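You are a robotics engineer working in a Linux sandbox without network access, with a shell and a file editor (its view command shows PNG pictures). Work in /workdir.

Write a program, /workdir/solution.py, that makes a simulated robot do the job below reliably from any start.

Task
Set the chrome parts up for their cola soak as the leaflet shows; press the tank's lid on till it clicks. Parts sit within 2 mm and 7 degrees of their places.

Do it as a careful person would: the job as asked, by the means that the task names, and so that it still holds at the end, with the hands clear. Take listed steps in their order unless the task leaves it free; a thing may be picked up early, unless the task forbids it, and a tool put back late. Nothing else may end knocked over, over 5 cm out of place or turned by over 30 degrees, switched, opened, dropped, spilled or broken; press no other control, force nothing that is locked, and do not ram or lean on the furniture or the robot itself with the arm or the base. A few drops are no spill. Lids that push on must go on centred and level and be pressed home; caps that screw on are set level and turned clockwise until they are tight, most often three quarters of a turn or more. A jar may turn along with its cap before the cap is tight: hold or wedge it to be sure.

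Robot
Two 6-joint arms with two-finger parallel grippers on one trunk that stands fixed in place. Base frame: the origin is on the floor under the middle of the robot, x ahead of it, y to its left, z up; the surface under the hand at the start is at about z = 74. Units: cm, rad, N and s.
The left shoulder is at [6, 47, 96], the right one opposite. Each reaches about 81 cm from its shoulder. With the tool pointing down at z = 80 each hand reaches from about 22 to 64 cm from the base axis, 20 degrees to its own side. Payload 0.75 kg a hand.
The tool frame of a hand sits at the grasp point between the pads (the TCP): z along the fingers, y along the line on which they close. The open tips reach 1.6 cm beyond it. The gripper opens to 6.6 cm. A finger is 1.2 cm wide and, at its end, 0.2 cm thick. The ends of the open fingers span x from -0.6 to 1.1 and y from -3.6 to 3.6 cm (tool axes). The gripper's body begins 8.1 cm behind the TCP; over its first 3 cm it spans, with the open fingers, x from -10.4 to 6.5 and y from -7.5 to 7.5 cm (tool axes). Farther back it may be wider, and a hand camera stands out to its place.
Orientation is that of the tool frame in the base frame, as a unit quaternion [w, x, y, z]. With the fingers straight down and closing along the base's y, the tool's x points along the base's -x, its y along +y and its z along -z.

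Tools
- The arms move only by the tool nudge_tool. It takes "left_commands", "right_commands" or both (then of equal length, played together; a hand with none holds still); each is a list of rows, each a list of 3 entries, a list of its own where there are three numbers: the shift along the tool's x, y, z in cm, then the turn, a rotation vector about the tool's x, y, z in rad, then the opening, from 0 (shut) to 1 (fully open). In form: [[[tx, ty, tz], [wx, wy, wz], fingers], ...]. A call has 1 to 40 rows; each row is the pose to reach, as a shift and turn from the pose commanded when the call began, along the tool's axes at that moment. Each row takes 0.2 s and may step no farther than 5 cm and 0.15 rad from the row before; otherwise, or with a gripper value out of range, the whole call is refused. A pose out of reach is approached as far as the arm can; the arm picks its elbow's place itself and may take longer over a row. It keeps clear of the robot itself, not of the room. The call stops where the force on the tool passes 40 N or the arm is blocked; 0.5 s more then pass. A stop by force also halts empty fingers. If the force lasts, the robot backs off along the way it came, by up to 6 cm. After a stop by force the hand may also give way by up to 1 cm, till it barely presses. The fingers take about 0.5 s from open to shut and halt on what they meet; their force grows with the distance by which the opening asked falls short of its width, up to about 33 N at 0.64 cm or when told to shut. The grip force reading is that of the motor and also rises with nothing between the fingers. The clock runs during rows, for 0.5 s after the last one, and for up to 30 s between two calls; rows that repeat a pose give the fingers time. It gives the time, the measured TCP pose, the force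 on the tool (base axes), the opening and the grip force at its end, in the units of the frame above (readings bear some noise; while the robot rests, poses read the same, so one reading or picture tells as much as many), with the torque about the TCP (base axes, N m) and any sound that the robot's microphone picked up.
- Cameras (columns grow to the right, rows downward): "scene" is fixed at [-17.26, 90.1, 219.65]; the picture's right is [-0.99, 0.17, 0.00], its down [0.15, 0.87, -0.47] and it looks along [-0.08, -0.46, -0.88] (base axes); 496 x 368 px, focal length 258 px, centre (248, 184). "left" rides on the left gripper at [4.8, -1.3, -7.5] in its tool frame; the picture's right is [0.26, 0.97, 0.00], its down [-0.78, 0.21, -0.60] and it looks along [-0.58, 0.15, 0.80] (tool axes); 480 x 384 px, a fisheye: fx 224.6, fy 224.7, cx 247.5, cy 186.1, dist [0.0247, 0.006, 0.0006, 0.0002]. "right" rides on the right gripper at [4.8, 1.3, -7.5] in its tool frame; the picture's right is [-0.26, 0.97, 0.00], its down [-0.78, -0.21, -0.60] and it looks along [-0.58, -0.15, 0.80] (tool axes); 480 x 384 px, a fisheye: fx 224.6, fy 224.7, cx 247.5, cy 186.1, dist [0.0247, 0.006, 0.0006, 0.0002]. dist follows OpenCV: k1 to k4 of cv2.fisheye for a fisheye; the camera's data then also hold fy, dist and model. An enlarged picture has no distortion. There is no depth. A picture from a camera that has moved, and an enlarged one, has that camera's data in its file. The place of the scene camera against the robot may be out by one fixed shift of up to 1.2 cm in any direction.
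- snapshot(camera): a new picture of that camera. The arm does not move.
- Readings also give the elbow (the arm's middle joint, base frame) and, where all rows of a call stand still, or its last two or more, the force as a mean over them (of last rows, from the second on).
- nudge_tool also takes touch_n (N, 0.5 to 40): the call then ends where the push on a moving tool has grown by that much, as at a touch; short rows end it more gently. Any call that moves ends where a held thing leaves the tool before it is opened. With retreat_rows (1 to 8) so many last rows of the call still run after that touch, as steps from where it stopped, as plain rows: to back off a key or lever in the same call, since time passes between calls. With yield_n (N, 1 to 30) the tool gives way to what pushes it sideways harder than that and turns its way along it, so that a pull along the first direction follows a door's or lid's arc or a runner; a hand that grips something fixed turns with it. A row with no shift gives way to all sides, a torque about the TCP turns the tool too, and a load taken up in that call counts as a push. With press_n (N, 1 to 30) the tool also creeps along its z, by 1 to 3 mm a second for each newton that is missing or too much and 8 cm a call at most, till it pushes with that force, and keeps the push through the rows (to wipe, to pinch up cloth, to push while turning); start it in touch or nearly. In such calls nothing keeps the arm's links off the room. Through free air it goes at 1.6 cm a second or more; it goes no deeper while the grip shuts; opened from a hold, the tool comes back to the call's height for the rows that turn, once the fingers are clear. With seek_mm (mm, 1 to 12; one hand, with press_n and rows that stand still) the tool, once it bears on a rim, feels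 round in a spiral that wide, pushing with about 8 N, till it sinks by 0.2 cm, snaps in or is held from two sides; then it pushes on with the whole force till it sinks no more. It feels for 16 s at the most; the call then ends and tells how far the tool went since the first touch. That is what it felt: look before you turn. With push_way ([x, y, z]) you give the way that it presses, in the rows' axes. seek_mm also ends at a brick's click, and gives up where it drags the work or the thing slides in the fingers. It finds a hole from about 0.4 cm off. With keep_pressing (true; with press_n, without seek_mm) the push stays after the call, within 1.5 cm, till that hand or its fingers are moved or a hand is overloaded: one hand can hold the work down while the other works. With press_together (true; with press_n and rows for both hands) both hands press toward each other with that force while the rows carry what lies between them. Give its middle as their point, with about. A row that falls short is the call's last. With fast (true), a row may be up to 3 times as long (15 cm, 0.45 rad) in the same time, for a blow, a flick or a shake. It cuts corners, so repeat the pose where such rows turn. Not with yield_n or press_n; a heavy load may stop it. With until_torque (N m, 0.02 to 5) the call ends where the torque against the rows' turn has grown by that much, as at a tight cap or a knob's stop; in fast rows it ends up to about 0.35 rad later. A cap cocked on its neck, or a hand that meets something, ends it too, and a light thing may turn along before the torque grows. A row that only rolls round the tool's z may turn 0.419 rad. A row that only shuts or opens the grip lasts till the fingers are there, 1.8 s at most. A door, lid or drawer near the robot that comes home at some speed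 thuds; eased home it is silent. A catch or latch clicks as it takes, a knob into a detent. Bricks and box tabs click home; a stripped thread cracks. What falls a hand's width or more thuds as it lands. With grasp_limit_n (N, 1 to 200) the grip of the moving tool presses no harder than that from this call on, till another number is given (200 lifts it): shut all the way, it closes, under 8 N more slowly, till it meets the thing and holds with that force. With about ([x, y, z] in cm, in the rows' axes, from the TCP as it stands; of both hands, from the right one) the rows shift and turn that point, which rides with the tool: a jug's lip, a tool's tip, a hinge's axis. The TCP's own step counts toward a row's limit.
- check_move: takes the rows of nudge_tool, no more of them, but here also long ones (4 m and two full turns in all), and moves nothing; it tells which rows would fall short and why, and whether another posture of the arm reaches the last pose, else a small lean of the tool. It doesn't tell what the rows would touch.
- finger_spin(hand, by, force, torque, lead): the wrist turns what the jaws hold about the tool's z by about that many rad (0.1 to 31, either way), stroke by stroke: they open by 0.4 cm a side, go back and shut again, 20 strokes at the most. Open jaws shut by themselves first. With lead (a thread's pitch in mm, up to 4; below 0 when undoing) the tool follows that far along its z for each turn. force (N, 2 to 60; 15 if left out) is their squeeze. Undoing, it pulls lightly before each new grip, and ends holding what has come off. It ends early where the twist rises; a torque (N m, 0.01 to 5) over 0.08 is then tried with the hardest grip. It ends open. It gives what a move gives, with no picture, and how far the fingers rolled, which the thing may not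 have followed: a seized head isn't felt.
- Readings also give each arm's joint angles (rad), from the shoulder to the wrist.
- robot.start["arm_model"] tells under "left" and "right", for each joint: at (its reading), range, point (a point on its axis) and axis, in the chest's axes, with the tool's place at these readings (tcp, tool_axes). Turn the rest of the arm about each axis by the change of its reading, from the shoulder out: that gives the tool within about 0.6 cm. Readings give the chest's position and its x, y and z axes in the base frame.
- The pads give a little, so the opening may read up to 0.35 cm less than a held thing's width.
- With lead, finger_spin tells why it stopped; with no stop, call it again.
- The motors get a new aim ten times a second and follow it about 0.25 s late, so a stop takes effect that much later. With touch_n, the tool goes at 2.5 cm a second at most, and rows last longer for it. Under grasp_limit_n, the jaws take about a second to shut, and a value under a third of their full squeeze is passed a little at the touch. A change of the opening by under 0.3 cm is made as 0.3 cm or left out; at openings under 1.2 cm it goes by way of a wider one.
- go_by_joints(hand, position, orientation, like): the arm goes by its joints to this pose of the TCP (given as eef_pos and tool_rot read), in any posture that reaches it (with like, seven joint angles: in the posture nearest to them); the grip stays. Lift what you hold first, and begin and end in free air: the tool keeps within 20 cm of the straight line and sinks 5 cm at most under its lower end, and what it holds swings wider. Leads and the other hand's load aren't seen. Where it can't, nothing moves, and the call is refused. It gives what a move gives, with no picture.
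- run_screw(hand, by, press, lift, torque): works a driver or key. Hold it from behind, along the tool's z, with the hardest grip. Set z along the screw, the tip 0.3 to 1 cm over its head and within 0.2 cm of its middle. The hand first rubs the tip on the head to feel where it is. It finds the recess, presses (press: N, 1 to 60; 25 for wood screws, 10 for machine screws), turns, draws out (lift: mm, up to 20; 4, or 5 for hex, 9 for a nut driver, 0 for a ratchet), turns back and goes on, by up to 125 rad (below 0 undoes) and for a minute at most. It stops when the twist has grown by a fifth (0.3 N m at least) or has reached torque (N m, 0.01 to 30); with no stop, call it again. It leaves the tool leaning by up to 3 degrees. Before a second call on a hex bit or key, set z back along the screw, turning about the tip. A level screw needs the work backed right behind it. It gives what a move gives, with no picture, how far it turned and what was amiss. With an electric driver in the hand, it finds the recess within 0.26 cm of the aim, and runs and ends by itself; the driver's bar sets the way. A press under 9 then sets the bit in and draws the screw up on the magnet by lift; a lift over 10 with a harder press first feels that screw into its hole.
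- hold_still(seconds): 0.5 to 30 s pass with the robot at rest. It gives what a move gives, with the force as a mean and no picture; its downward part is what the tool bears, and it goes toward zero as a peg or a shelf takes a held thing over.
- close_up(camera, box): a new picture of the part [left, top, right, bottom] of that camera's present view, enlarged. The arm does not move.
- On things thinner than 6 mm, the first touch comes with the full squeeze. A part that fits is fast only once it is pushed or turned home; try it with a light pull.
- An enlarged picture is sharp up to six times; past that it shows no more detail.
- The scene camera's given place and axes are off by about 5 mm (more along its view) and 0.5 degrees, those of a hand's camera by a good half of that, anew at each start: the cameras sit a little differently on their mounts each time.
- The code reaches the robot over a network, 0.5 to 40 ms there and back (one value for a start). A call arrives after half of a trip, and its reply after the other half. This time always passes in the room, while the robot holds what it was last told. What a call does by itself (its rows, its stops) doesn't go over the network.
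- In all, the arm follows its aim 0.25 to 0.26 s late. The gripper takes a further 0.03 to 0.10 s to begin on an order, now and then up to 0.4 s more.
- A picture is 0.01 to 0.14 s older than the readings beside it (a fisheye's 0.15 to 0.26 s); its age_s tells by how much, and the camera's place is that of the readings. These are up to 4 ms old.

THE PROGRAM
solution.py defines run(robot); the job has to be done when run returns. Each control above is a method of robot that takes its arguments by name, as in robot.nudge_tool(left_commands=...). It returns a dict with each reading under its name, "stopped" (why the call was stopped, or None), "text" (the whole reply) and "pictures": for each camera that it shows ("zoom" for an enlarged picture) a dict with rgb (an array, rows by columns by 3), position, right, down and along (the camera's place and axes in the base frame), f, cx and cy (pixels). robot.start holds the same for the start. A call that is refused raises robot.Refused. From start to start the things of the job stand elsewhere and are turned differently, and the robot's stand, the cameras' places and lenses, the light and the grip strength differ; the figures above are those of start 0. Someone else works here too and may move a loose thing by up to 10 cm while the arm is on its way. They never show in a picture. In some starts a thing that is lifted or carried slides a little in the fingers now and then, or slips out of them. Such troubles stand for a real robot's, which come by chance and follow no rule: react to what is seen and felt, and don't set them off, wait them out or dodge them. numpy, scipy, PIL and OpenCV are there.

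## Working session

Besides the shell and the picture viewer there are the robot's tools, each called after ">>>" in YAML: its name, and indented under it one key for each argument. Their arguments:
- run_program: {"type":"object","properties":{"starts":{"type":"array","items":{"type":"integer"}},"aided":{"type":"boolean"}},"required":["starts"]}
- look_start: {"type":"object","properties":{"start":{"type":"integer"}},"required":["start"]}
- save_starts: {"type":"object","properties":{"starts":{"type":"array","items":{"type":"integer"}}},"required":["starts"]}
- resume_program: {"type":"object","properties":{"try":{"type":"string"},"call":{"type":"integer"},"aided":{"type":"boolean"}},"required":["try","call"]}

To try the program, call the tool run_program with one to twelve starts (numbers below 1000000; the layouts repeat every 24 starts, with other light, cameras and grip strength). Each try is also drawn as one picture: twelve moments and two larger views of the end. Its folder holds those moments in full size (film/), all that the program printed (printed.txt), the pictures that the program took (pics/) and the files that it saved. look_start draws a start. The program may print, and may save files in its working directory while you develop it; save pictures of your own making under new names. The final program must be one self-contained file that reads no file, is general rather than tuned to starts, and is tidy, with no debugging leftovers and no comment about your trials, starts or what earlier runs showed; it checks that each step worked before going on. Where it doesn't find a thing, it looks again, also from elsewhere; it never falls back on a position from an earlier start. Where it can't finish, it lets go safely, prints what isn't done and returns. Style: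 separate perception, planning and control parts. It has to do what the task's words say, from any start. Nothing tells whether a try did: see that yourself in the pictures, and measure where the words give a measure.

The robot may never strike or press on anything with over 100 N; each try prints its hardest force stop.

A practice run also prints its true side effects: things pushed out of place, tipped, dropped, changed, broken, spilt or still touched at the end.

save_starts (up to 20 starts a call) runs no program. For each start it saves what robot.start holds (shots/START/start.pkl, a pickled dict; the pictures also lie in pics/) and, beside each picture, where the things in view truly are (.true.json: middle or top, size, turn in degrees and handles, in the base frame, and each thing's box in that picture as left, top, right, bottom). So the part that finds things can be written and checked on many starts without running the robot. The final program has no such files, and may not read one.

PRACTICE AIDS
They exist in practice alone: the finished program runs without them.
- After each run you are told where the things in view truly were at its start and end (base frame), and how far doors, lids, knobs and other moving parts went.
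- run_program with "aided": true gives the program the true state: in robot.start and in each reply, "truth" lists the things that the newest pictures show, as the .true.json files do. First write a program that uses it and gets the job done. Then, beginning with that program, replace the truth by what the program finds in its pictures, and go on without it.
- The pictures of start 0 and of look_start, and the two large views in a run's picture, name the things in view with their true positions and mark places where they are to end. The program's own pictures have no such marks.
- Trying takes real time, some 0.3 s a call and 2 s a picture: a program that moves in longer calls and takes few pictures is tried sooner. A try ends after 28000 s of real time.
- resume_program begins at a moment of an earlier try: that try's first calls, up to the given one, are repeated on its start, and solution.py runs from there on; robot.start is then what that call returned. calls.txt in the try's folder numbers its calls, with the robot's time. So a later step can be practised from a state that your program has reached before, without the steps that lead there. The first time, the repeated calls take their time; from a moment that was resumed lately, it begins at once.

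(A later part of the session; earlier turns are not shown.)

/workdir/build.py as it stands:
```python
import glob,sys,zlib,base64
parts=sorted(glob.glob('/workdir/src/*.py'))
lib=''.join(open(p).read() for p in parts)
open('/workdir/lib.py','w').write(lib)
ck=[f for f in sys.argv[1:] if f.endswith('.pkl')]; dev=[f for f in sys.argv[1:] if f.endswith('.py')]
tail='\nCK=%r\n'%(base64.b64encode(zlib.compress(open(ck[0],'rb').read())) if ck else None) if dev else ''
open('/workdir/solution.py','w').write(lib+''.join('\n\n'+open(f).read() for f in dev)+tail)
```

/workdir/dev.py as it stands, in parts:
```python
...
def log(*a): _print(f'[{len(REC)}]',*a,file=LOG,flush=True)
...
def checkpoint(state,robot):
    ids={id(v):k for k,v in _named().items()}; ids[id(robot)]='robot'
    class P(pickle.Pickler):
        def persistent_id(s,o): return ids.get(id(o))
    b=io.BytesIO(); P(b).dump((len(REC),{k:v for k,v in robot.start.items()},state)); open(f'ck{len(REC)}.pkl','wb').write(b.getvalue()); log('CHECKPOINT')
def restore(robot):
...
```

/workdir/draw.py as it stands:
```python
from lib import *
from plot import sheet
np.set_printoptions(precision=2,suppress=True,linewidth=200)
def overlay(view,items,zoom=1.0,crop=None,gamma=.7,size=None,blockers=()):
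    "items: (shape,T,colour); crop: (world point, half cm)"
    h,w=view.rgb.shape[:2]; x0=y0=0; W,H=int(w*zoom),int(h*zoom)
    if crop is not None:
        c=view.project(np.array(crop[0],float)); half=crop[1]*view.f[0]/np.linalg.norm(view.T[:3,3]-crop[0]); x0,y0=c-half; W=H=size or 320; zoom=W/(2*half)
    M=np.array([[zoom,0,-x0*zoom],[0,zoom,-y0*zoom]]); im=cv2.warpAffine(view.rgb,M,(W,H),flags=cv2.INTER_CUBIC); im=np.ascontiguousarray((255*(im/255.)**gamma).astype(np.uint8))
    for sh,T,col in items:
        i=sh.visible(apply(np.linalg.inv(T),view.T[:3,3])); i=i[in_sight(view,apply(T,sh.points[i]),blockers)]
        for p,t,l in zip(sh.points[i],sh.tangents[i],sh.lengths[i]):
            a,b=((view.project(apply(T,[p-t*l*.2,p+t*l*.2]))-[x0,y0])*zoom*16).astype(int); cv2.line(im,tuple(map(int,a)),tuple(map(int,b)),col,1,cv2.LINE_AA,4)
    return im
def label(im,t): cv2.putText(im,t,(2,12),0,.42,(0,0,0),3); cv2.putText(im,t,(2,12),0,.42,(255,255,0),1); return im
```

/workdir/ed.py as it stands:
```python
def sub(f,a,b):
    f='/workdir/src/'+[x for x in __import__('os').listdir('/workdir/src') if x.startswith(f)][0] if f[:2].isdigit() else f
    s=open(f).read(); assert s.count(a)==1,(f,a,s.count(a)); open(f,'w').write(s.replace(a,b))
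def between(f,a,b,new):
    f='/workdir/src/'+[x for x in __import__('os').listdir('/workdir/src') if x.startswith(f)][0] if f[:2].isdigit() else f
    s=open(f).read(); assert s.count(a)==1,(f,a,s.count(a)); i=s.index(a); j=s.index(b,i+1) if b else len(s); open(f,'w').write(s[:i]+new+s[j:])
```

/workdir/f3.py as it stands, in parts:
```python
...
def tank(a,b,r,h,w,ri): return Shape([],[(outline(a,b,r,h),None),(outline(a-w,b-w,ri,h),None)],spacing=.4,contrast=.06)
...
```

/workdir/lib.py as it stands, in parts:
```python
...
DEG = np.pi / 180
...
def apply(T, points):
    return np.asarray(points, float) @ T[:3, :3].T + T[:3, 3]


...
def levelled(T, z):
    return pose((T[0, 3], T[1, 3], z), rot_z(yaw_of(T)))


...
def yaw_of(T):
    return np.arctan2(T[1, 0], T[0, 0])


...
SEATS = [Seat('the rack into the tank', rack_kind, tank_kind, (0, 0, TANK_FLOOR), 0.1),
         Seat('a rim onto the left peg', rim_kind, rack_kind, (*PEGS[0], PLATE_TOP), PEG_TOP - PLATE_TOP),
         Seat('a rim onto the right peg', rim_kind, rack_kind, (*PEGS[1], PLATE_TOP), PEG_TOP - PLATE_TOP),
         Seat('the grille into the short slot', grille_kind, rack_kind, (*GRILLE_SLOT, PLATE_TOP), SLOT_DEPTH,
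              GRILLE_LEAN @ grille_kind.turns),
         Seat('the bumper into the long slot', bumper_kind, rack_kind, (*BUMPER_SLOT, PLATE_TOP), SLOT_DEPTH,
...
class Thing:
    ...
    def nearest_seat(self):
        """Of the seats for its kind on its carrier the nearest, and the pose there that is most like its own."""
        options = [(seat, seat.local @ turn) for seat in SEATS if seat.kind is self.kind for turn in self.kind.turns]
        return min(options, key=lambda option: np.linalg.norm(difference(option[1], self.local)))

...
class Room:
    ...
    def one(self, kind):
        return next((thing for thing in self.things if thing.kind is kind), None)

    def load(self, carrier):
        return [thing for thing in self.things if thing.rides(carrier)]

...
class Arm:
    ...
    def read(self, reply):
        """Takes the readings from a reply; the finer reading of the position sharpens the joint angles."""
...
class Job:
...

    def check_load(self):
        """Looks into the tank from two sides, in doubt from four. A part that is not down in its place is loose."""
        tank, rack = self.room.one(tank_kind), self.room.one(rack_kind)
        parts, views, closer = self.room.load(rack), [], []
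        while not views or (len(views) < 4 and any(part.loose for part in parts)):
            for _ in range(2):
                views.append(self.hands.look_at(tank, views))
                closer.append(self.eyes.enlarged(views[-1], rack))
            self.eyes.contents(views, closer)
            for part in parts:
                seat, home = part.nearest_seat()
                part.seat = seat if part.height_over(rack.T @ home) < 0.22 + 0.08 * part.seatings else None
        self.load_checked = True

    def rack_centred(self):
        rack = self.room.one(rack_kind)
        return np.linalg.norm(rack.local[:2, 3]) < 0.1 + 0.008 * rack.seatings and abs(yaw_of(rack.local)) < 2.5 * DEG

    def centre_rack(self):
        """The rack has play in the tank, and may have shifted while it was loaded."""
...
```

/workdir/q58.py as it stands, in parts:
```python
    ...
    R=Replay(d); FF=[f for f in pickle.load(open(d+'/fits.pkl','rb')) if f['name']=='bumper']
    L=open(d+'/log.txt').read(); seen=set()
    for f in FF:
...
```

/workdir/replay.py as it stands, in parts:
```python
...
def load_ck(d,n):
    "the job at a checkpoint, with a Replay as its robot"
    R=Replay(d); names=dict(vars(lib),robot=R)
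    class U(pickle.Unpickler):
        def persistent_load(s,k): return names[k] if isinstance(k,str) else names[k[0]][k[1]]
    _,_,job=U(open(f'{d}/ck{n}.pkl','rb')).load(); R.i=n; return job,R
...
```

View /workdir/start0/pics/000_right.png

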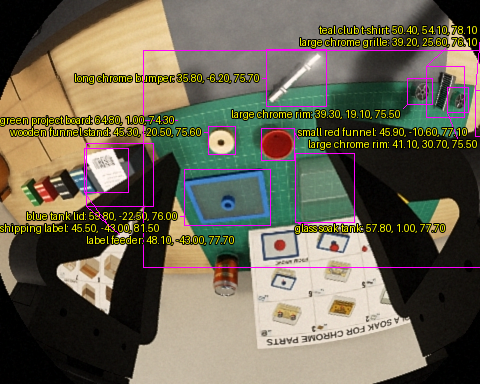

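```bash
cd /workdir; cat > q59.py <<'E'
# margins of the parts against the tank, from the last check before the lid
from replay import *
import sys
for d in sorted(sum([glob.glob('runs/'+a+'*') for a in sys.argv[1:]],[])):
    L=open(d+'/log.txt').read().split('\n'); k=[i for i,l in enumerate(L) if '] pick' in l and ' lid ' in l]
    k=[i for i in k if any('check_load' in l for l in L[:i])]
    if not k: continue
    n=[int(l[1:l.index(']')]) for l in L[:k[-1]] if 'CHECKPOINT' in l][-1]
    try: job,R=load_ck(d,n)
    except Exception as e: print(d,e); continue
    rack=job.room.one(rack_kind); home=SEATS[0].local; errs=[]
    for p in job.room.load(rack):
        seat,h=p.nearest_seat(); errs.append(10*np.linalg.norm((rack.local@p.local-home@h)[:2,3]))
    print(d[5:8],d[14:],'rack %.1f mm yaw %.1f n%d'%(10*np.linalg.norm(rack.local[:2,3]),yaw_of(rack.local)/DEG,rack.seatings),'parts',*['%.1f'%e for e in errs],'!'*(max(errs)>1.7))
E
python3 q59.py 042 043 044
```

```text
Traceback (most recent call last):
  File "/workdir/q59.py", line 14, in <module>
    print(d[5:8],d[14:],'rack %.1f mm yaw %.1f n%d'%(10*np.linalg.norm(rack.local[:2,3]),yaw_of(rack.local)/DEG,rack.seatings),'parts',*['%.1f'%e for e in errs],'!'*(max(errs)>1.7))
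                                                                                                                                                                 ~~~^^~~~~~~~~~~~~~~
TypeError: can't multiply sequence by non-int of type 'numpy.bool'
```

```bash
cd /workdir; sed -i "s/'!'\*(max(errs)>1.7)/'!'*int(max(errs)>1.7)/" q59.py; python3 q59.py 042 043 044
```

```text
042 125 rack 0.9 mm yaw 0.1 n2 parts 0.8 0.8 0.6 1.0 
042 126 rack 0.5 mm yaw -0.3 n2 parts 0.6 1.0 1.0 0.2 
042 127 rack 1.0 mm yaw 0.2 n3 parts 1.1 0.8 0.8 1.1 
042 128 rack 0.5 mm yaw -0.1 n2 parts 0.5 0.6 1.6 1.2 
042 130 rack 1.1 mm yaw -0.9 n3 parts 1.9 1.2 0.8 2.1 !
042 131 rack 1.0 mm yaw 0.5 n1 parts 1.0 0.6 1.1 1.1 
042 132 rack 0.5 mm yaw -0.0 n4 parts 0.8 0.6 0.9 0.8 
042 133 rack 0.8 mm yaw -1.4 n1 parts 1.4 1.0 1.6 0.8 
042 134 rack 0.2 mm yaw -0.2 n2 parts 0.0 0.4 0.3 0.3 
042 135 rack 1.0 mm yaw -0.0 n2 parts 1.0 0.9 1.1 1.1 
042 136 rack 0.1 mm yaw 0.2 n1 parts 0.3 0.4 0.9 0.7 
043 129 rack 0.6 mm yaw 0.1 n3 parts 1.1 0.8 0.7 0.5 
043 137 rack 0.6 mm yaw -1.3 n1 parts 0.4 1.9 0.3 1.4 !
043 138 rack 1.2 mm yaw 0.3 n3 parts 1.4 0.8 0.4 1.7 
043 139 rack 0.3 mm yaw 0.2 n2 parts 0.4 0.3 0.5 0.8 
043 140 rack 0.7 mm yaw 0.0 n2 parts 0.8 0.8 1.0 1.1 
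043 141 rack 0.9 mm yaw -0.1 n2 parts 0.6 0.9 1.1 1.3 
043 142 rack 0.5 mm yaw -0.2 n3 parts 0.5 0.5 0.4 0.4 
043 143 rack 1.1 mm yaw -0.7 n1 parts 1.3 0.5 1.7 1.0 !
043 144 rack 0.9 mm yaw -0.1 n1 parts 0.7 0.6 0.6 0.5 
043 145 rack 0.5 mm yaw 0.2 n2 parts 0.5 0.4 1.1 0.8 
043 146 rack 0.6 mm yaw -0.3 n3 parts 0.7 0.7 0.8 1.3 
043 153 rack 0.6 mm yaw -0.0 n3 parts 0.3 0.4 0.9 0.3 
044 147 rack 0.5 mm yaw -0.0 n2 parts 0.2 0.2 1.0 0.7 
044 148 rack 0.9 mm yaw -0.6 n1 parts 1.4 0.2 1.0 1.1 
044 149 rack 0.4 mm yaw 0.0 n3 parts 0.5 0.7 0.5 0.3 
044 150 rack 1.0 mm yaw 0.0 n3 parts 0.7 1.5 0.4 1.0 
044 151 rack 0.7 mm yaw -0.1 n2 parts 0.4 0.8 1.5 0.9 
044 152 rack 0.5 mm yaw 0.2 n2 parts 0.5 0.9 0.4 0.7 
044 154 rack 0.6 mm yaw 0.4 n2 parts 1.3 0.7 0.8 1.0 
044 155 rack 1.0 mm yaw 0.2 n1 parts 1.2 1.1 0.8 1.1 
044 156 rack 0.4 mm yaw -0.0 n2 parts 0.1 0.4 1.2 0.8 
044 157 rack 0.8 mm yaw 0.2 n2 parts 0.5 0.7 1.2 1.2 
044 162 rack 1.1 mm yaw -0.2 n2 parts 1.0 1.4 1.8 1.4 !
044 163 rack 0.1 mm yaw 0.3 n1 parts 0.1 0.1 0.8 0.3 
```

```bash
cd /workdir; python3 - <<'E'
from ed import *
between('90',"    def rack_centred(self):","    def centre_rack(",'''    def rack_centred(self):
        """Whether the rack's pegs and slots all stand where they belong in the tank."""
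        rack, spots = self.room.one(rack_kind), np.array([seat.local[:3, 3] for seat in SEATS[1:5]])
        errors = np.linalg.norm(apply(levelled(rack.local, 0), spots) - spots, axis=1)
        return errors.max() < 0.11 + 0.008 * rack.seatings

''')
E
python3 build.py dev.py t_a.py
```

```text
(no output)
```

>>> run_program:
  starts: [158,159,160,161,164,165,166,167,168,169,170,177]

```text
start 158: the program ran to its end; ended at 774 s after 640 calls; force stops 0; side effects: none; picture: runs/045_start158/film.png
truly, at the start (base frame, cm): yellow soak rack middle [59.3, 18.5, 76.9], turned -90.0 degrees; large chrome rim middle [60.6, 29.3, 75.5], turned 13.0 degrees; large chrome rim middle [36.7, 10.8, 75.3], turned -145.0 degrees; large chrome grille middle [40.1, 0.2, 76.1], turned -126.0 degrees; long chrome bumper middle [41.3, -7.1, 75.9], turned -172.0 degrees; small red funnel middle [37.0, -19.2, 76.5], turned -46.0 degrees; blue tank lid middle [58.6, -29.1, 76.0], turned 87.0 degrees; wooden funnel stand middle [45.3, -25.5, 75.6], turned -90.0 degrees; glass soak tank middle [57.8, -4.0, 77.7], turned -90.0 degrees; shipping label middle [45.5, -48.0, 81.5], turned -90.0 degrees; green project board middle [64.8, -4.0, 74.3], turned -90.0 degrees
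truly, at the end (base frame, cm): yellow soak rack middle [44.2, -7.6, 77.4], turned -80.0 degrees; large chrome rim middle [45.0, -12.2, 76.4], turned -10.0 degrees; large chrome rim middle [43.4, -3.0, 76.4], turned -77.0 degrees; large chrome grille middle [47.8, -7.0, 77.0], turned -80.0 degrees; long chrome bumper middle [40.7, -8.2, 76.8], turned 100.0 degrees; small red funnel middle [44.2, -7.6, 83.5], turned 161.0 degrees; blue tank lid middle [44.1, -7.6, 81.4], turned 100.0 degrees; shipping label middle [45.5, -48.0, 81.5], turned -90.0 degrees; wooden funnel stand middle [45.3, -25.5, 75.6], turned -90.0 degrees; label feeder middle [48.1, -48.0, 77.7], turned -90.0 degrees; teal club t-shirt middle [50.5, 49.1, 78.1], its own corners (two of the hem, then the upper outer ends) [[36.9, 53.5, 74.2], [50.5, 50.9, 74.1], [41.9, 41.4, 74.3], [43.5, 57.0, 74.1]], the middle of its top edge [64.4, 48.2, 74.9], 13% lying open; brown carton left wall middle [28.0, -64.0, 74.8], turned to 2.0 degrees (shut 90.0, open 0.0); brown carton left bottom flap middle [19.5, -64.0, 74.8], turned to 0.0 degrees (shut 90.0, open 0.0); brown carton left top flap middle [36.5, -64.0, 74.8], turned to 0.0 degrees (shut 90.0, open 0.0); brown carton middle [28.0, -67.5, 74.2], turned -90.0 degrees; glass soak tank middle [44.1, -7.6, 77.7], turned -80.0 degrees
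truly, parts that move: brown carton left wall turns from 90 (shut) to 0 (open) degrees: 2 at the start, 2 to 2 on the way, 2 at the end; brown carton left bottom flap turns from 90 (shut) to 0 (open) degrees: 0 at the start, 0 to 0 on the way, 0 at the end; brown carton left top flap turns from 90 (shut) to 0 (open) degrees: 0 at the start, 0 to 0 on the way, 0 at the end; brown carton front bottom flap turns from 90 (shut) to 0 (open) degrees: 0 at the start, 0 to 0 on the way, 0 at the end; brown carton front top flap turns from 90 (shut) to 0 (open) degrees: 0 at the start, 0 to 0 on the way, 0 at the end

start 159: the program ran to its end; ended at 841 s after 695 calls; force stops 0; side effects: none; picture: runs/045_start159/film.png
truly, at the start (base frame, cm): yellow soak rack middle [55.1, 30.1, 76.9], turned -80.0 degrees; large chrome rim middle [36.4, 37.0, 75.2], turned 156.0 degrees; large chrome rim middle [40.4, 29.0, 75.5], turned 50.0 degrees; large chrome grille middle [39.7, 8.3, 76.1], turned -108.0 degrees; long chrome bumper middle [36.3, -13.7, 75.8], turned 127.0 degrees; small red funnel middle [38.8, -2.9, 77.1], turned -115.0 degrees; blue tank lid middle [59.8, -17.5, 76.0], turned -90.0 degrees; wooden funnel stand middle [45.3, -15.5, 75.6], turned -90.0 degrees; shipping label middle [45.5, -38.0, 81.5], turned -90.0 degrees; label feeder middle [48.1, -38.0, 77.7], turned -90.0 degrees; glass soak tank middle [57.8, 6.0, 77.7], turned -90.0 degrees; green project board middle [64.8, 6.0, 74.3], turned -90.0 degrees
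truly, at the end (base frame, cm): yellow soak rack middle [43.8, 9.6, 77.4], turned -86.0 degrees; large chrome rim middle [43.5, 14.3, 76.4], turned -177.0 degrees; large chrome rim middle [44.1, 4.9, 76.4], turned 161.0 degrees; large chrome grille middle [47.4, 9.9, 77.0], turned 94.0 degrees; long chrome bumper middle [40.2, 9.4, 76.8], turned -86.0 degrees; small red funnel middle [43.8, 9.7, 83.5], turned -97.0 degrees; blue tank lid middle [43.7, 9.7, 81.4], turned -86.0 degrees; shipping label middle [45.5, -38.0, 81.5], turned -90.0 degrees; brown carton left wall middle [28.0, -54.0, 74.8], turned to 2.0 degrees (shut 90.0, open 0.0); label feeder middle [48.1, -38.0, 77.7], turned -90.0 degrees; brown carton left bottom flap middle [19.5, -54.0, 74.8], turned to 0.0 degrees (shut 90.0, open 0.0); brown carton left top flap middle [36.5, -54.0, 74.8], turned to 0.0 degrees (shut 90.0, open 0.0); brown carton middle [28.0, -57.5, 74.2], turned -90.0 degrees; brown carton front bottom flap middle [19.1, -57.5, 74.2], turned to 0.0 degrees (shut 90.0, open 0.0); brown carton front top flap middle [36.9, -57.5, 74.2], turned to 0.0 degrees (shut 90.0, open 0.0); blue rim set box middle [48.0, -52.5, 75.5], turned -90.0 degrees
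truly, parts that move: brown carton left wall turns from 90 (shut) to 0 (open) degrees: 2 at the start, 2 to 2 on the way, 2 at the end; brown carton left bottom flap turns from 90 (shut) to 0 (open) degrees: 0 at the start, 0 to 0 on the way, 0 at the end; brown carton left top flap turns from 90 (shut) to 0 (open) degrees: 0 at the start, 0 to 0 on the way, 0 at the end; brown carton front bottom flap turns from 90 (shut) to 0 (open) degrees: 0 at the start, 0 to 0 on the way, 0 at the end; brown carton front top flap turns from 90 (shut) to 0 (open) degrees: 0 at the start, 0 to 0 on the way, 0 at the end
Trouble: the rim does not show where it should be

start 160: the program ran to its end; ended at 1172 s after 897 calls; force stops 0; side effects: none; picture: runs/045_start160/film.png
truly, at the start (base frame, cm): yellow soak rack middle [58.3, 10.7, 76.9], turned 94.0 degrees; large chrome rim middle [37.3, 22.8, 75.4], turned -10.0 degrees; large chrome rim middle [44.3, -3.9, 75.5], turned -93.0 degrees; large chrome grille middle [38.3, 11.4, 76.1], turned -51.0 degrees; long chrome bumper middle [35.8, -23.0, 75.8], turned 177.0 degrees; small red funnel middle [33.9, -11.8, 76.5], turned -63.0 degrees; blue tank lid middle [60.6, -27.1, 76.0], turned 177.0 degrees; wooden funnel stand middle [45.3, -30.5, 75.6], turned -90.0 degrees; glass soak tank middle [57.8, -9.0, 77.7], turned -90.0 degrees; shipping label middle [45.5, -53.0, 81.5], turned -90.0 degrees; label feeder middle [48.1, -53.0, 77.7], turned -90.0 degrees; green project board middle [64.8, -9.0, 74.3], turned -90.0 degrees
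truly, at the end (base frame, cm): yellow soak rack middle [45.7, -11.7, 77.4], turned -79.0 degrees; large chrome rim middle [46.6, -16.3, 76.4], turned -85.0 degrees; large chrome rim middle [44.8, -7.1, 76.4], turned 54.0 degrees; large chrome grille middle [49.3, -10.9, 77.0], turned -79.0 degrees; long chrome bumper middle [42.2, -12.4, 76.8], turned 101.0 degrees; small red funnel middle [45.8, -11.6, 83.5], turned 69.0 degrees; blue tank lid middle [45.8, -11.7, 81.4], turned 101.0 degrees; shipping label middle [45.5, -53.0, 81.5], turned -90.0 degrees; wooden funnel stand middle [45.3, -30.5, 75.6], turned -90.0 degrees; teal club t-shirt middle [50.4, 44.1, 78.1], its own corners (two of the hem, then the upper outer ends) [[36.9, 48.5, 74.2], [50.5, 45.9, 74.1], [41.9, 36.5, 74.3], [43.5, 52.0, 74.1]], the middle of its top edge [64.4, 43.2, 74.9], 13% lying open; label feeder middle [48.1, -53.0, 77.7], turned -90.0 degrees; glass soak tank middle [45.8, -11.7, 77.7], turned -79.0 degrees; brown carton left wall middle [28.0, -69.0, 74.8], turned to 2.0 degrees (shut 90.0, open 0.0); brown carton left bottom flap middle [19.5, -69.0, 74.8], turned to 0.0 degrees (shut 90.0, open 0.0); brown carton left top flap middle [36.5, -69.0, 74.8], turned to 0.0 degrees (shut 90.0, open 0.0)
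truly, parts that move: brown carton left wall turns from 90 (shut) to 0 (open) degrees: 2 at the start, 2 to 2 on the way, 2 at the end; brown carton left bottom flap turns from 90 (shut) to 0 (open) degrees: 0 at the start, 0 to 0 on the way, 0 at the end; brown carton left top flap turns from 90 (shut) to 0 (open) degrees: 0 at the start, 0 to 0 on the way, 0 at the end; brown carton front top flap turns from 90 (shut) to 0 (open) degrees: 0 at the start, 0 to 0 on the way, 0 at the end
Trouble: the bumper does not go into its place
Trouble: the lid does not show where it should be

start 161: the program ran to its end; ended at 673 s after 530 calls; force stops 0; side effects: none; picture: runs/045_start161/film.png
truly, at the start (base frame, cm): yellow soak rack middle [35.8, 18.5, 76.8], turned -96.0 degrees; large chrome rim middle [53.2, 31.3, 75.5], turned 106.0 degrees; large chrome rim middle [49.5, 19.6, 75.5], turned -27.0 degrees; large chrome grille middle [61.6, 17.9, 76.1], turned -80.0 degrees; long chrome bumper middle [38.3, 3.0, 75.9], turned 81.0 degrees; small red funnel middle [28.5, -5.9, 76.5], turned 61.0 degrees; blue tank lid middle [59.8, -27.5, 76.0], turned -90.0 degrees; wooden funnel stand middle [45.3, -25.5, 75.6], turned -90.0 degrees; glass soak tank middle [57.8, -4.0, 77.7], turned -90.0 degrees
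truly, at the end (base frame, cm): yellow soak rack middle [50.6, 6.1, 77.4], turned -95.0 degrees; large chrome rim middle [51.0, 10.8, 76.4], turned 55.0 degrees; large chrome rim middle [50.1, 1.5, 76.4], turned 25.0 degrees; large chrome grille middle [54.1, 5.8, 77.0], turned -95.0 degrees; long chrome bumper middle [47.0, 6.4, 76.8], turned 85.0 degrees; small red funnel middle [50.6, 6.1, 83.5], turned 85.0 degrees; blue tank lid middle [50.6, 6.1, 81.4], turned -95.0 degrees; shipping label middle [45.5, -48.0, 81.5], turned -90.0 degrees; wooden funnel stand middle [45.3, -25.5, 75.6], turned -90.0 degrees; label feeder middle [48.1, -48.0, 77.7], turned -90.0 degrees; teal club t-shirt middle [50.5, 49.1, 78.1], its own corners (two of the hem, then the upper outer ends) [[36.9, 53.5, 74.2], [50.5, 50.9, 74.1], [41.9, 41.4, 74.3], [43.5, 57.0, 74.1]], the middle of its top edge [64.4, 48.2, 74.9], 13% lying open; brown carton left wall middle [28.0, -64.0, 74.8], turned to 2.0 degrees (shut 90.0, open 0.0); brown carton left bottom flap middle [19.5, -64.0, 74.8], turned to 0.0 degrees (shut 90.0, open 0.0); brown carton left top flap middle [36.5, -64.0, 74.8], turned to 0.0 degrees (shut 90.0, open 0.0); brown carton middle [28.0, -67.5, 74.2], turned -90.0 degrees; brown carton front bottom flap middle [19.1, -67.5, 74.2], turned to 0.0 degrees (shut 90.0, open 0.0)
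truly, parts that move: brown carton left wall turns from 90 (shut) to 0 (open) degrees: 2 at the start, 2 to 2 on the way, 2 at the end; brown carton left bottom flap turns from 90 (shut) to 0 (open) degrees: 0 at the start, 0 to 0 on the way, 0 at the end; brown carton left top flap turns from 90 (shut) to 0 (open) degrees: 0 at the start, 0 to 0 on the way, 0 at the end; brown carton front bottom flap turns from 90 (shut) to 0 (open) degrees: 0 at the start, 0 to 0 on the way, 0 at the end; brown carton front top flap turns from 90 (shut) to 0 (open) degrees: 0 at the start, 0 to 0 on the way, 0 at the end

start 164: the program ran to its end; ended at 842 s after 694 calls; force stops 0; side effects: none; picture: runs/045_start164/film.png
truly, at the start (base frame, cm): yellow soak rack middle [58.5, 19.8, 76.9], turned 3.0 degrees; large chrome rim middle [53.5, 31.7, 75.5], turned 112.0 degrees; large chrome rim middle [44.1, -1.7, 75.5], turned 173.0 degrees; large chrome grille middle [44.9, 10.4, 76.1], turned 151.0 degrees; long chrome bumper middle [36.9, 18.3, 75.3], turned 88.0 degrees; small red funnel middle [32.2, -12.2, 76.5], turned 163.0 degrees; blue tank lid middle [59.8, -27.5, 76.0], turned -90.0 degrees; glass soak tank middle [57.8, -4.0, 77.7], turned -90.0 degrees; wooden funnel stand middle [45.3, -25.5, 75.6], turned -90.0 degrees; green project board middle [64.8, -4.0, 74.3], turned -90.0 degrees
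truly, at the end (base frame, cm): yellow soak rack middle [44.8, 2.4, 77.4], turned -95.0 degrees; large chrome rim middle [45.2, 7.1, 76.4], turned -106.0 degrees; large chrome rim middle [44.5, -2.3, 76.4], turned -22.0 degrees; large chrome grille middle [48.4, 2.1, 77.0], turned 85.0 degrees; long chrome bumper middle [41.3, 2.7, 76.8], turned -95.0 degrees; small red funnel middle [44.9, 2.3, 83.5], turned -52.0 degrees; blue tank lid middle [44.9, 2.4, 81.4], turned -95.0 degrees; shipping label middle [45.5, -48.0, 81.5], turned -90.0 degrees; wooden funnel stand middle [45.3, -25.5, 75.6], turned -90.0 degrees; label feeder middle [48.1, -48.0, 77.7], turned -90.0 degrees; teal club t-shirt middle [50.5, 49.1, 78.1], its own corners (two of the hem, then the upper outer ends) [[36.9, 53.5, 74.2], [50.5, 50.9, 74.1], [41.9, 41.4, 74.3], [43.5, 57.0, 74.1]], the middle of its top edge [64.4, 48.2, 74.9], 13% lying open; brown carton left wall middle [28.0, -64.0, 74.8], turned to 2.0 degrees (shut 90.0, open 0.0); brown carton left bottom flap middle [19.5, -64.0, 74.8], turned to 0.0 degrees (shut 90.0, open 0.0); brown carton left top flap middle [36.5, -64.0, 74.8], turned to 0.0 degrees (shut 90.0, open 0.0); brown carton middle [28.0, -67.5, 74.2], turned -90.0 degrees; brown carton front bottom flap middle [19.1, -67.5, 74.2], turned to 0.0 degrees (shut 90.0, open 0.0)
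truly, parts that move: brown carton left wall turns from 90 (shut) to 0 (open) degrees: 2 at the start, 2 to 2 on the way, 2 at the end; brown carton left bottom flap turns from 90 (shut) to 0 (open) degrees: 0 at the start, 0 to 0 on the way, 0 at the end; brown carton left top flap turns from 90 (shut) to 0 (open) degrees: 0 at the start, 0 to 0 on the way, 0 at the end; brown carton front bottom flap turns from 90 (shut) to 0 (open) degrees: 0 at the start, 0 to 0 on the way, 0 at the end; brown carton front top flap turns from 90 (shut) to 0 (open) degrees: 0 at the start, 0 to 0 on the way, 0 at the end

start 165: the program ran to its end; ended at 1103 s after 880 calls; force stops 0; side effects: none; picture: runs/045_start165/film.png
truly, at the start (base frame, cm): yellow soak rack middle [38.0, -0.6, 76.9], turned 110.0 degrees; large chrome rim middle [49.2, 29.1, 75.5], turned 100.0 degrees; large chrome rim middle [46.6, 20.0, 75.5], turned -130.0 degrees; large chrome grille middle [38.4, 14.1, 76.1], turned 145.0 degrees; long chrome bumper middle [40.9, -20.4, 75.9], turned 177.0 degrees; small red funnel middle [34.8, -13.8, 76.5], turned 89.0 degrees; blue tank lid middle [59.8, -27.5, 76.0], turned -90.0 degrees; wooden funnel stand middle [45.3, -25.5, 75.6], turned -90.0 degrees; glass soak tank middle [57.8, -4.0, 77.7], turned -90.0 degrees; shipping label middle [45.5, -48.0, 81.5], turned -90.0 degrees; label feeder middle [48.1, -48.0, 77.7], turned -90.0 degrees; green project board middle [64.8, -4.0, 74.3], turned -90.0 degrees
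truly, at the end (base frame, cm): yellow soak rack middle [46.2, 5.9, 77.4], turned -94.0 degrees; large chrome rim middle [46.5, 10.6, 76.4], turned -11.0 degrees; large chrome rim middle [45.8, 1.2, 76.4], turned -30.0 degrees; large chrome grille middle [49.8, 5.6, 77.0], turned -94.0 degrees; long chrome bumper middle [42.6, 6.1, 76.8], turned 86.0 degrees; small red funnel middle [46.2, 6.0, 83.5], turned -119.0 degrees; blue tank lid middle [46.2, 5.9, 81.4], turned -94.0 degrees; shipping label middle [45.5, -48.0, 81.5], turned -90.0 degrees; wooden funnel stand middle [45.3, -25.5, 75.6], turned -90.0 degrees; label feeder middle [48.1, -48.0, 77.7], turned -90.0 degrees; teal club t-shirt middle [50.5, 49.1, 78.1], its own corners (two of the hem, then the upper outer ends) [[36.9, 53.5, 74.2], [50.5, 50.9, 74.1], [41.9, 41.4, 74.3], [43.5, 57.0, 74.1]], the middle of its top edge [64.4, 48.2, 74.9], 13% lying open; brown carton left wall middle [28.0, -64.0, 74.8], turned to 2.0 degrees (shut 90.0, open 0.0); brown carton left bottom flap middle [19.5, -64.0, 74.8], turned to 0.0 degrees (shut 90.0, open 0.0); brown carton left top flap middle [36.5, -64.0, 74.8], turned to 0.0 degrees (shut 90.0, open 0.0); brown carton middle [28.0, -67.5, 74.2], turned -90.0 degrees; brown carton front bottom flap middle [19.1, -67.5, 74.2], turned to 0.0 degrees (shut 90.0, open 0.0)
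truly, parts that move: brown carton left wall turns from 90 (shut) to 0 (open) degrees: 2 at the start, 2 to 2 on the way, 2 at the end; brown carton left bottom flap turns from 90 (shut) to 0 (open) degrees: 0 at the start, 0 to 0 on the way, 0 at the end; brown carton left top flap turns from 90 (shut) to 0 (open) degrees: 0 at the start, 0 to 0 on the way, 0 at the end; brown carton front bottom flap turns from 90 (shut) to 0 (open) degrees: 0 at the start, 0 to 0 on the way, 0 at the end; brown carton front top flap turns from 90 (shut) to 0 (open) degrees: 0 at the start, 0 to 0 on the way, 0 at the end
Trouble: the left arm was stopped on its way: stopped in row 9 (left hand): the held thing left the tool; the commanded pose is now the measured one
Trouble: the fingers stand at 0.0 cm and do not hold the funnel

start 166: the program ran to its end; ended at 673 s after 554 calls; force stops 0; side effects: none; picture: runs/045_start166/film.png
truly, at the start (base frame, cm): yellow soak rack middle [60.0, 25.0, 76.9], turned -78.0 degrees; large chrome rim middle [48.5, 37.5, 75.5], turned 163.0 degrees; large chrome rim middle [46.3, 21.4, 75.5], turned 22.0 degrees; large chrome grille middle [33.2, 19.3, 75.5], turned 137.0 degrees; long chrome bumper middle [42.5, 3.9, 75.9], turned 58.0 degrees; small red funnel middle [35.4, -11.0, 75.6], turned -76.0 degrees; blue tank lid middle [59.8, -17.5, 76.0], turned -90.0 degrees; wooden funnel stand middle [45.3, -15.5, 75.6], turned -90.0 degrees; glass soak tank middle [57.8, 6.0, 77.7], turned -90.0 degrees; shipping label middle [45.5, -38.0, 81.5], turned -90.0 degrees
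truly, at the end (base frame, cm): yellow soak rack middle [43.9, 5.9, 77.4], turned -88.0 degrees; large chrome rim middle [44.0, 1.2, 76.4], turned -78.0 degrees; large chrome rim middle [43.7, 10.6, 76.4], turned -24.0 degrees; large chrome grille middle [47.5, 6.0, 77.0], turned -88.0 degrees; long chrome bumper middle [40.3, 5.8, 76.8], turned 92.0 degrees; small red funnel middle [43.9, 5.9, 83.5], turned 95.0 degrees; blue tank lid middle [43.9, 5.8, 81.4], turned -88.0 degrees; shipping label middle [45.5, -38.0, 81.5], turned -90.0 degrees; brown carton left wall middle [28.0, -54.0, 74.8], turned to 2.0 degrees (shut 90.0, open 0.0); label feeder middle [48.1, -38.0, 77.7], turned -90.0 degrees; brown carton left bottom flap middle [19.5, -54.0, 74.8], turned to 0.0 degrees (shut 90.0, open 0.0); brown carton left top flap middle [36.5, -54.0, 74.8], turned to 0.0 degrees (shut 90.0, open 0.0); brown carton middle [28.0, -57.5, 74.2], turned -90.0 degrees; brown carton front bottom flap middle [19.1, -57.5, 74.2], turned to 0.0 degrees (shut 90.0, open 0.0); brown carton front top flap middle [36.9, -57.5, 74.2], turned to 0.0 degrees (shut 90.0, open 0.0); blue rim set box middle [48.0, -52.5, 75.5], turned -90.0 degrees
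truly, parts that move: brown carton left wall turns from 90 (shut) to 0 (open) degrees: 2 at the start, 2 to 2 on the way, 2 at the end; brown carton left bottom flap turns from 90 (shut) to 0 (open) degrees: 0 at the start, 0 to 0 on the way, 0 at the end; brown carton left top flap turns from 90 (shut) to 0 (open) degrees: 0 at the start, 0 to 0 on the way, 0 at the end; brown carton front bottom flap turns from 90 (shut) to 0 (open) degrees: 0 at the start, 0 to 0 on the way, 0 at the end; brown carton front top flap turns from 90 (shut) to 0 (open) degrees: 0 at the start, 0 to 0 on the way, 0 at the end

start 167: the program ran to its end; ended at 1048 s after 777 calls; force stops 0; side effects: none; picture: runs/045_start167/film.png
truly, at the start (base frame, cm): yellow soak rack middle [36.2, 9.2, 76.8], turned -69.0 degrees; large chrome rim middle [42.4, 28.5, 75.2], turned 87.0 degrees; large chrome rim middle [45.3, -3.8, 75.5], turned -152.0 degrees; large chrome grille middle [38.8, -11.7, 76.1], turned 23.0 degrees; long chrome bumper middle [39.6, -21.5, 75.9], turned 180.0 degrees; small red funnel middle [36.2, -29.0, 76.5], turned -132.0 degrees; blue tank lid middle [59.8, -32.5, 76.0], turned -90.0 degrees; glass soak tank middle [57.8, -9.0, 77.7], turned -90.0 degrees; wooden funnel stand middle [45.3, -30.5, 75.6], turned -90.0 degrees; green project board middle [64.8, -9.0, 74.3], turned -90.0 degrees; shipping label middle [45.5, -53.0, 81.5], turned -90.0 degrees
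truly, at the end (base frame, cm): yellow soak rack middle [43.3, -9.3, 77.4], turned -90.0 degrees; large chrome rim middle [43.3, -13.9, 76.4], turned -88.0 degrees; large chrome rim middle [43.3, -4.6, 76.4], turned -104.0 degrees; large chrome grille middle [46.9, -9.2, 77.0], turned -90.0 degrees; long chrome bumper middle [39.7, -9.2, 76.8], turned 90.0 degrees; small red funnel middle [43.3, -9.3, 83.5], turned 29.0 degrees; blue tank lid middle [43.2, -9.4, 81.4], turned -90.0 degrees; shipping label middle [45.5, -53.0, 81.5], turned -90.0 degrees; wooden funnel stand middle [45.3, -30.5, 75.6], turned -90.0 degrees; teal club t-shirt middle [50.4, 44.1, 78.1], its own corners (two of the hem, then the upper outer ends) [[36.9, 48.5, 74.2], [50.5, 45.9, 74.1], [41.9, 36.5, 74.3], [43.5, 52.0, 74.1]], the middle of its top edge [64.4, 43.2, 74.9], 13% lying open; label feeder middle [48.1, -53.0, 77.7], turned -90.0 degrees; glass soak tank middle [43.2, -9.4, 77.7], turned -90.0 degrees; brown carton left wall middle [28.0, -69.0, 74.8], turned to 2.0 degrees (shut 90.0, open 0.0); brown carton left bottom flap middle [19.5, -69.0, 74.8], turned to 0.0 degrees (shut 90.0, open 0.0); brown carton left top flap middle [36.5, -69.0, 74.8], turned to 0.0 degrees (shut 90.0, open 0.0)
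truly, parts that move: brown carton left wall turns from 90 (shut) to 0 (open) degrees: 2 at the start, 2 to 2 on the way, 2 at the end; brown carton left bottom flap turns from 90 (shut) to 0 (open) degrees: 0 at the start, 0 to 0 on the way, 0 at the end; brown carton left top flap turns from 90 (shut) to 0 (open) degrees: 0 at the start, 0 to 0 on the way, 0 at the end; brown carton front top flap turns from 90 (shut) to 0 (open) degrees: 0 at the start, 0 to 0 on the way, 0 at the end
Trouble: the right arm was stopped on its way: stopped in row 13 (right hand): the held thing left the tool; the commanded pose is now the measured one

start 168: the program ran to its end; ended at 681 s after 533 calls; force stops 0; side effects: none; picture: runs/045_start168/film.png
truly, at the start (base frame, cm): yellow soak rack middle [60.8, 24.9, 76.9], turned 136.0 degrees; large chrome rim middle [41.1, 30.7, 75.5], turned -96.0 degrees; large chrome rim middle [39.3, 19.1, 75.5], turned -61.0 degrees; large chrome grille middle [39.2, 25.6, 76.1], turned 170.0 degrees; long chrome bumper middle [35.8, -6.2, 75.7], turned -53.0 degrees; small red funnel middle [45.9, -10.6, 77.1], turned 8.0 degrees; blue tank lid middle [59.8, -22.5, 76.0], turned -90.0 degrees; wooden funnel stand middle [45.3, -20.5, 75.6], turned -90.0 degrees; shipping label middle [45.5, -43.0, 81.5], turned -90.0 degrees; glass soak tank middle [57.8, 1.0, 77.7], turned -90.0 degrees; label feeder middle [48.1, -43.0, 77.7], turned -90.0 degrees; green project board middle [64.8, 1.0, 74.3], turned -90.0 degrees
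truly, at the end (base frame, cm): yellow soak rack middle [44.2, 7.7, 77.4], turned -78.0 degrees; large chrome rim middle [43.2, 12.3, 76.4], turned -127.0 degrees; large chrome rim middle [45.1, 3.1, 76.4], turned -53.0 degrees; large chrome grille middle [47.7, 8.5, 77.0], turned 102.0 degrees; long chrome bumper middle [40.7, 6.9, 76.8], turned -78.0 degrees; small red funnel middle [44.2, 7.7, 83.5], turned 96.0 degrees; blue tank lid middle [44.2, 7.6, 81.4], turned -77.0 degrees; shipping label middle [45.5, -43.0, 81.5], turned -90.0 degrees; label feeder middle [48.1, -43.0, 77.7], turned -90.0 degrees; brown carton left wall middle [28.0, -59.0, 74.8], turned to 2.0 degrees (shut 90.0, open 0.0); wooden funnel stand middle [45.3, -20.5, 75.6], turned -90.0 degrees; brown carton left bottom flap middle [19.5, -59.0, 74.8], turned to 0.0 degrees (shut 90.0, open 0.0); brown carton left top flap middle [36.5, -59.0, 74.8], turned to 0.0 degrees (shut 90.0, open 0.0); teal club t-shirt middle [50.5, 54.1, 78.1], its own corners (two of the hem, then the upper outer ends) [[36.9, 58.5, 74.2], [50.5, 55.9, 74.1], [41.9, 46.4, 74.3], [43.5, 62.0, 74.1]], the middle of its top edge [64.4, 53.2, 74.9], 13% lying open; brown carton middle [28.0, -62.5, 74.2], turned -90.0 degrees; brown carton front bottom flap middle [19.1, -62.5, 74.2], turned to 0.0 degrees (shut 90.0, open 0.0)
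truly, parts that move: brown carton left wall turns from 90 (shut) to 0 (open) degrees: 2 at the start, 2 to 2 on the way, 2 at the end; brown carton left bottom flap turns from 90 (shut) to 0 (open) degrees: 0 at the start, 0 to 0 on the way, 0 at the end; brown carton left top flap turns from 90 (shut) to 0 (open) degrees: 0 at the start, 0 to 0 on the way, 0 at the end; brown carton front bottom flap turns from 90 (shut) to 0 (open) degrees: 0 at the start, 0 to 0 on the way, 0 at the end; brown carton front top flap turns from 90 (shut) to 0 (open) degrees: 0 at the start, 0 to 0 on the way, 0 at the end

start 169: the program ran to its end; ended at 797 s after 657 calls; force stops 0; side effects: none; picture: runs/045_start169/film.png
truly, at the start (base frame, cm): yellow soak rack middle [59.3, 18.5, 76.9], turned -90.0 degrees; large chrome rim middle [49.2, 27.9, 75.5], turned -169.0 degrees; large chrome rim middle [38.7, 18.4, 75.5], turned -177.0 degrees; large chrome grille middle [35.4, -6.1, 75.9], turned 166.0 degrees; long chrome bumper middle [39.2, -13.9, 75.9], turned -27.0 degrees; small red funnel middle [45.3, -25.5, 77.3], turned -90.0 degrees; blue tank lid middle [61.3, -26.5, 76.0], turned 74.0 degrees; wooden funnel stand middle [45.3, -25.5, 75.6], turned -90.0 degrees; glass soak tank middle [57.8, -4.0, 77.7], turned -90.0 degrees; shipping label middle [45.5, -48.0, 81.5], turned -90.0 degrees; label feeder middle [48.1, -48.0, 77.7], turned -90.0 degrees
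truly, at the end (base frame, cm): yellow soak rack middle [45.2, 3.1, 77.4], turned -105.0 degrees; large chrome rim middle [46.3, 7.7, 76.4], turned 131.0 degrees; large chrome rim middle [44.0, -1.4, 76.4], turned -27.0 degrees; large chrome grille middle [48.7, 2.2, 77.0], turned 75.0 degrees; long chrome bumper middle [41.7, 4.0, 76.8], turned 75.0 degrees; small red funnel middle [45.3, 3.2, 83.5], turned 99.0 degrees; blue tank lid middle [45.2, 3.2, 81.4], turned 76.0 degrees; shipping label middle [45.5, -48.0, 81.5], turned -90.0 degrees; wooden funnel stand middle [45.2, -25.5, 75.6], turned -90.0 degrees; label feeder middle [48.1, -48.0, 77.7], turned -90.0 degrees; teal club t-shirt middle [50.5, 49.1, 78.1], its own corners (two of the hem, then the upper outer ends) [[36.9, 53.5, 74.2], [50.5, 50.9, 74.1], [41.9, 41.4, 74.3], [43.5, 57.0, 74.1]], the middle of its top edge [64.4, 48.2, 74.9], 13% lying open; brown carton left wall middle [28.0, -64.0, 74.8], turned to 2.0 degrees (shut 90.0, open 0.0); brown carton left bottom flap middle [19.5, -64.0, 74.8], turned to 0.0 degrees (shut 90.0, open 0.0); brown carton left top flap middle [36.5, -64.0, 74.8], turned to 0.0 degrees (shut 90.0, open 0.0); brown carton middle [28.0, -67.5, 74.2], turned -90.0 degrees; brown carton front bottom flap middle [19.1, -67.5, 74.2], turned to 0.0 degrees (shut 90.0, open 0.0)
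truly, parts that move: brown carton left wall turns from 90 (shut) to 0 (open) degrees: 2 at the start, 2 to 2 on the way, 2 at the end; brown carton left bottom flap turns from 90 (shut) to 0 (open) degrees: 0 at the start, 0 to 0 on the way, 0 at the end; brown carton left top flap turns from 90 (shut) to 0 (open) degrees: 0 at the start, 0 to 0 on the way, 0 at the end; brown carton front bottom flap turns from 90 (shut) to 0 (open) degrees: 0 at the start, 0 to 0 on the way, 0 at the end; brown carton front top flap turns from 90 (shut) to 0 (open) degrees: 0 at the start, 0 to 0 on the way, 0 at the end
Trouble: the left arm was stopped on its way: stopped in row 4 (left hand): the held thing left the tool; the commanded pose is now the measured one

start 170: the program ran to its end; ended at 900 s after 726 calls; force stops 0; side effects: none; picture: runs/045_start170/film.png
truly, at the start (base frame, cm): yellow soak rack middle [61.8, 17.7, 76.9], turned 178.0 degrees; large chrome rim middle [41.0, 27.3, 75.5], turned 54.0 degrees; large chrome rim middle [45.1, 6.3, 75.5], turned 105.0 degrees; large chrome grille middle [50.3, 22.8, 76.1], turned 93.0 degrees; long chrome bumper middle [35.8, 4.6, 75.8], turned -141.0 degrees; small red funnel middle [35.1, -4.9, 76.5], turned 63.0 degrees; blue tank lid middle [60.9, -29.5, 76.0], turned 72.0 degrees; wooden funnel stand middle [45.3, -25.5, 75.6], turned -90.0 degrees; glass soak tank middle [57.8, -4.0, 77.7], turned -90.0 degrees; shipping label middle [45.5, -48.0, 81.5], turned -90.0 degrees; green project board middle [64.8, -4.0, 74.3], turned -90.0 degrees; label feeder middle [48.1, -48.0, 77.7], turned -90.0 degrees
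truly, at the end (base frame, cm): yellow soak rack middle [45.2, 2.7, 77.4], turned -80.0 degrees; large chrome rim middle [46.1, -2.0, 76.4], turned 167.0 degrees; large chrome rim middle [44.5, 7.3, 76.4], turned 134.0 degrees; large chrome grille middle [48.8, 3.3, 77.0], turned -80.0 degrees; long chrome bumper middle [41.7, 2.1, 76.8], turned -80.0 degrees; small red funnel middle [45.2, 2.7, 83.5], turned 9.0 degrees; blue tank lid middle [45.2, 2.8, 81.4], turned 99.0 degrees; shipping label middle [45.5, -48.0, 81.5], turned -90.0 degrees; wooden funnel stand middle [45.3, -25.5, 75.6], turned -90.0 degrees; label feeder middle [48.1, -48.0, 77.7], turned -90.0 degrees; teal club t-shirt middle [50.5, 49.1, 78.1], its own corners (two of the hem, then the upper outer ends) [[36.9, 53.5, 74.2], [50.5, 50.9, 74.1], [41.9, 41.4, 74.3], [43.5, 57.0, 74.1]], the middle of its top edge [64.4, 48.2, 74.9], 13% lying open; brown carton left wall middle [28.0, -64.0, 74.8], turned to 2.0 degrees (shut 90.0, open 0.0); brown carton left bottom flap middle [19.5, -64.0, 74.8], turned to 0.0 degrees (shut 90.0, open 0.0); brown carton left top flap middle [36.5, -64.0, 74.8], turned to 0.0 degrees (shut 90.0, open 0.0); brown carton middle [28.0, -67.5, 74.2], turned -90.0 degrees; blue rim set box middle [48.0, -62.5, 75.5], turned -90.0 degrees
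truly, parts that move: brown carton left wall turns from 90 (shut) to 0 (open) degrees: 2 at the start, 2 to 2 on the way, 2 at the end; brown carton left bottom flap turns from 90 (shut) to 0 (open) degrees: 0 at the start, 0 to 0 on the way, 0 at the end; brown carton left top flap turns from 90 (shut) to 0 (open) degrees: 0 at the start, 0 to 0 on the way, 0 at the end; brown carton front bottom flap turns from 90 (shut) to 0 (open) degrees: 0 at the start, 0 to 0 on the way, 0 at the end; brown carton front top flap turns from 90 (shut) to 0 (open) degrees: 0 at the start, 0 to 0 on the way, 0 at the end
Trouble: the rim does not show where it should be

start 177: the program ran to its end; ended at 810 s after 710 calls; force stops 0; side effects: none; picture: runs/045_start177/film.png
truly, at the start (base frame, cm): yellow soak rack middle [60.8, 25.1, 76.9], turned -115.0 degrees; large chrome rim middle [52.4, 41.7, 75.5], turned -89.0 degrees; large chrome rim middle [29.5, 13.4, 74.9], turned 142.0 degrees; large chrome grille middle [42.1, -2.9, 76.1], turned 172.0 degrees; long chrome bumper middle [34.7, -15.2, 74.7], turned -107.0 degrees; small red funnel middle [38.6, 6.9, 77.1], turned 81.0 degrees; blue tank lid middle [59.0, -15.4, 76.0], turned -108.0 degrees; wooden funnel stand middle [45.3, -15.5, 75.6], turned -90.0 degrees; shipping label middle [45.5, -38.0, 81.5], turned -90.0 degrees; glass soak tank middle [57.8, 6.0, 77.7], turned -90.0 degrees; label feeder middle [48.1, -38.0, 77.7], turned -90.0 degrees; green project board middle [64.8, 6.0, 74.3], turned -90.0 degrees
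truly, at the end (base frame, cm): yellow soak rack middle [44.7, 4.1, 77.4], turned -99.0 degrees; large chrome rim middle [45.4, 8.8, 76.4], turned 170.0 degrees; large chrome rim middle [44.0, -0.5, 76.4], turned -61.0 degrees; large chrome grille middle [48.3, 3.5, 77.0], turned -99.0 degrees; long chrome bumper middle [41.2, 4.7, 76.8], turned 81.0 degrees; small red funnel middle [44.7, 4.2, 83.5], turned -155.0 degrees; blue tank lid middle [44.7, 4.1, 81.4], turned -98.0 degrees; shipping label middle [45.5, -38.0, 81.5], turned -90.0 degrees; brown carton left wall middle [28.0, -54.0, 74.8], turned to 2.0 degrees (shut 90.0, open 0.0); label feeder middle [48.1, -38.0, 77.7], turned -90.0 degrees; brown carton left bottom flap middle [19.5, -54.0, 74.8], turned to 0.0 degrees (shut 90.0, open 0.0); brown carton left top flap middle [36.5, -54.0, 74.8], turned to 0.0 degrees (shut 90.0, open 0.0); brown carton middle [28.0, -57.5, 74.2], turned -90.0 degrees; brown carton front bottom flap middle [19.1, -57.5, 74.2], turned to 0.0 degrees (shut 90.0, open 0.0); brown carton front top flap middle [36.9, -57.5, 74.2], turned to 0.0 degrees (shut 90.0, open 0.0); blue rim set box middle [48.0, -52.5, 75.5], turned -90.0 degrees
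truly, parts that move: brown carton left wall turns from 90 (shut) to 0 (open) degrees: 2 at the start, 2 to 2 on the way, 2 at the end; brown carton left bottom flap turns from 90 (shut) to 0 (open) degrees: 0 at the start, 0 to 0 on the way, 0 at the end; brown carton left top flap turns from 90 (shut) to 0 (open) degrees: 0 at the start, 0 to 0 on the way, 0 at the end; brown carton front bottom flap turns from 90 (shut) to 0 (open) degrees: 0 at the start, 0 to 0 on the way, 0 at the end; brown carton front top flap turns from 90 (shut) to 0 (open) degrees: 0 at the start, 0 to 0 on the way, 0 at the end
```

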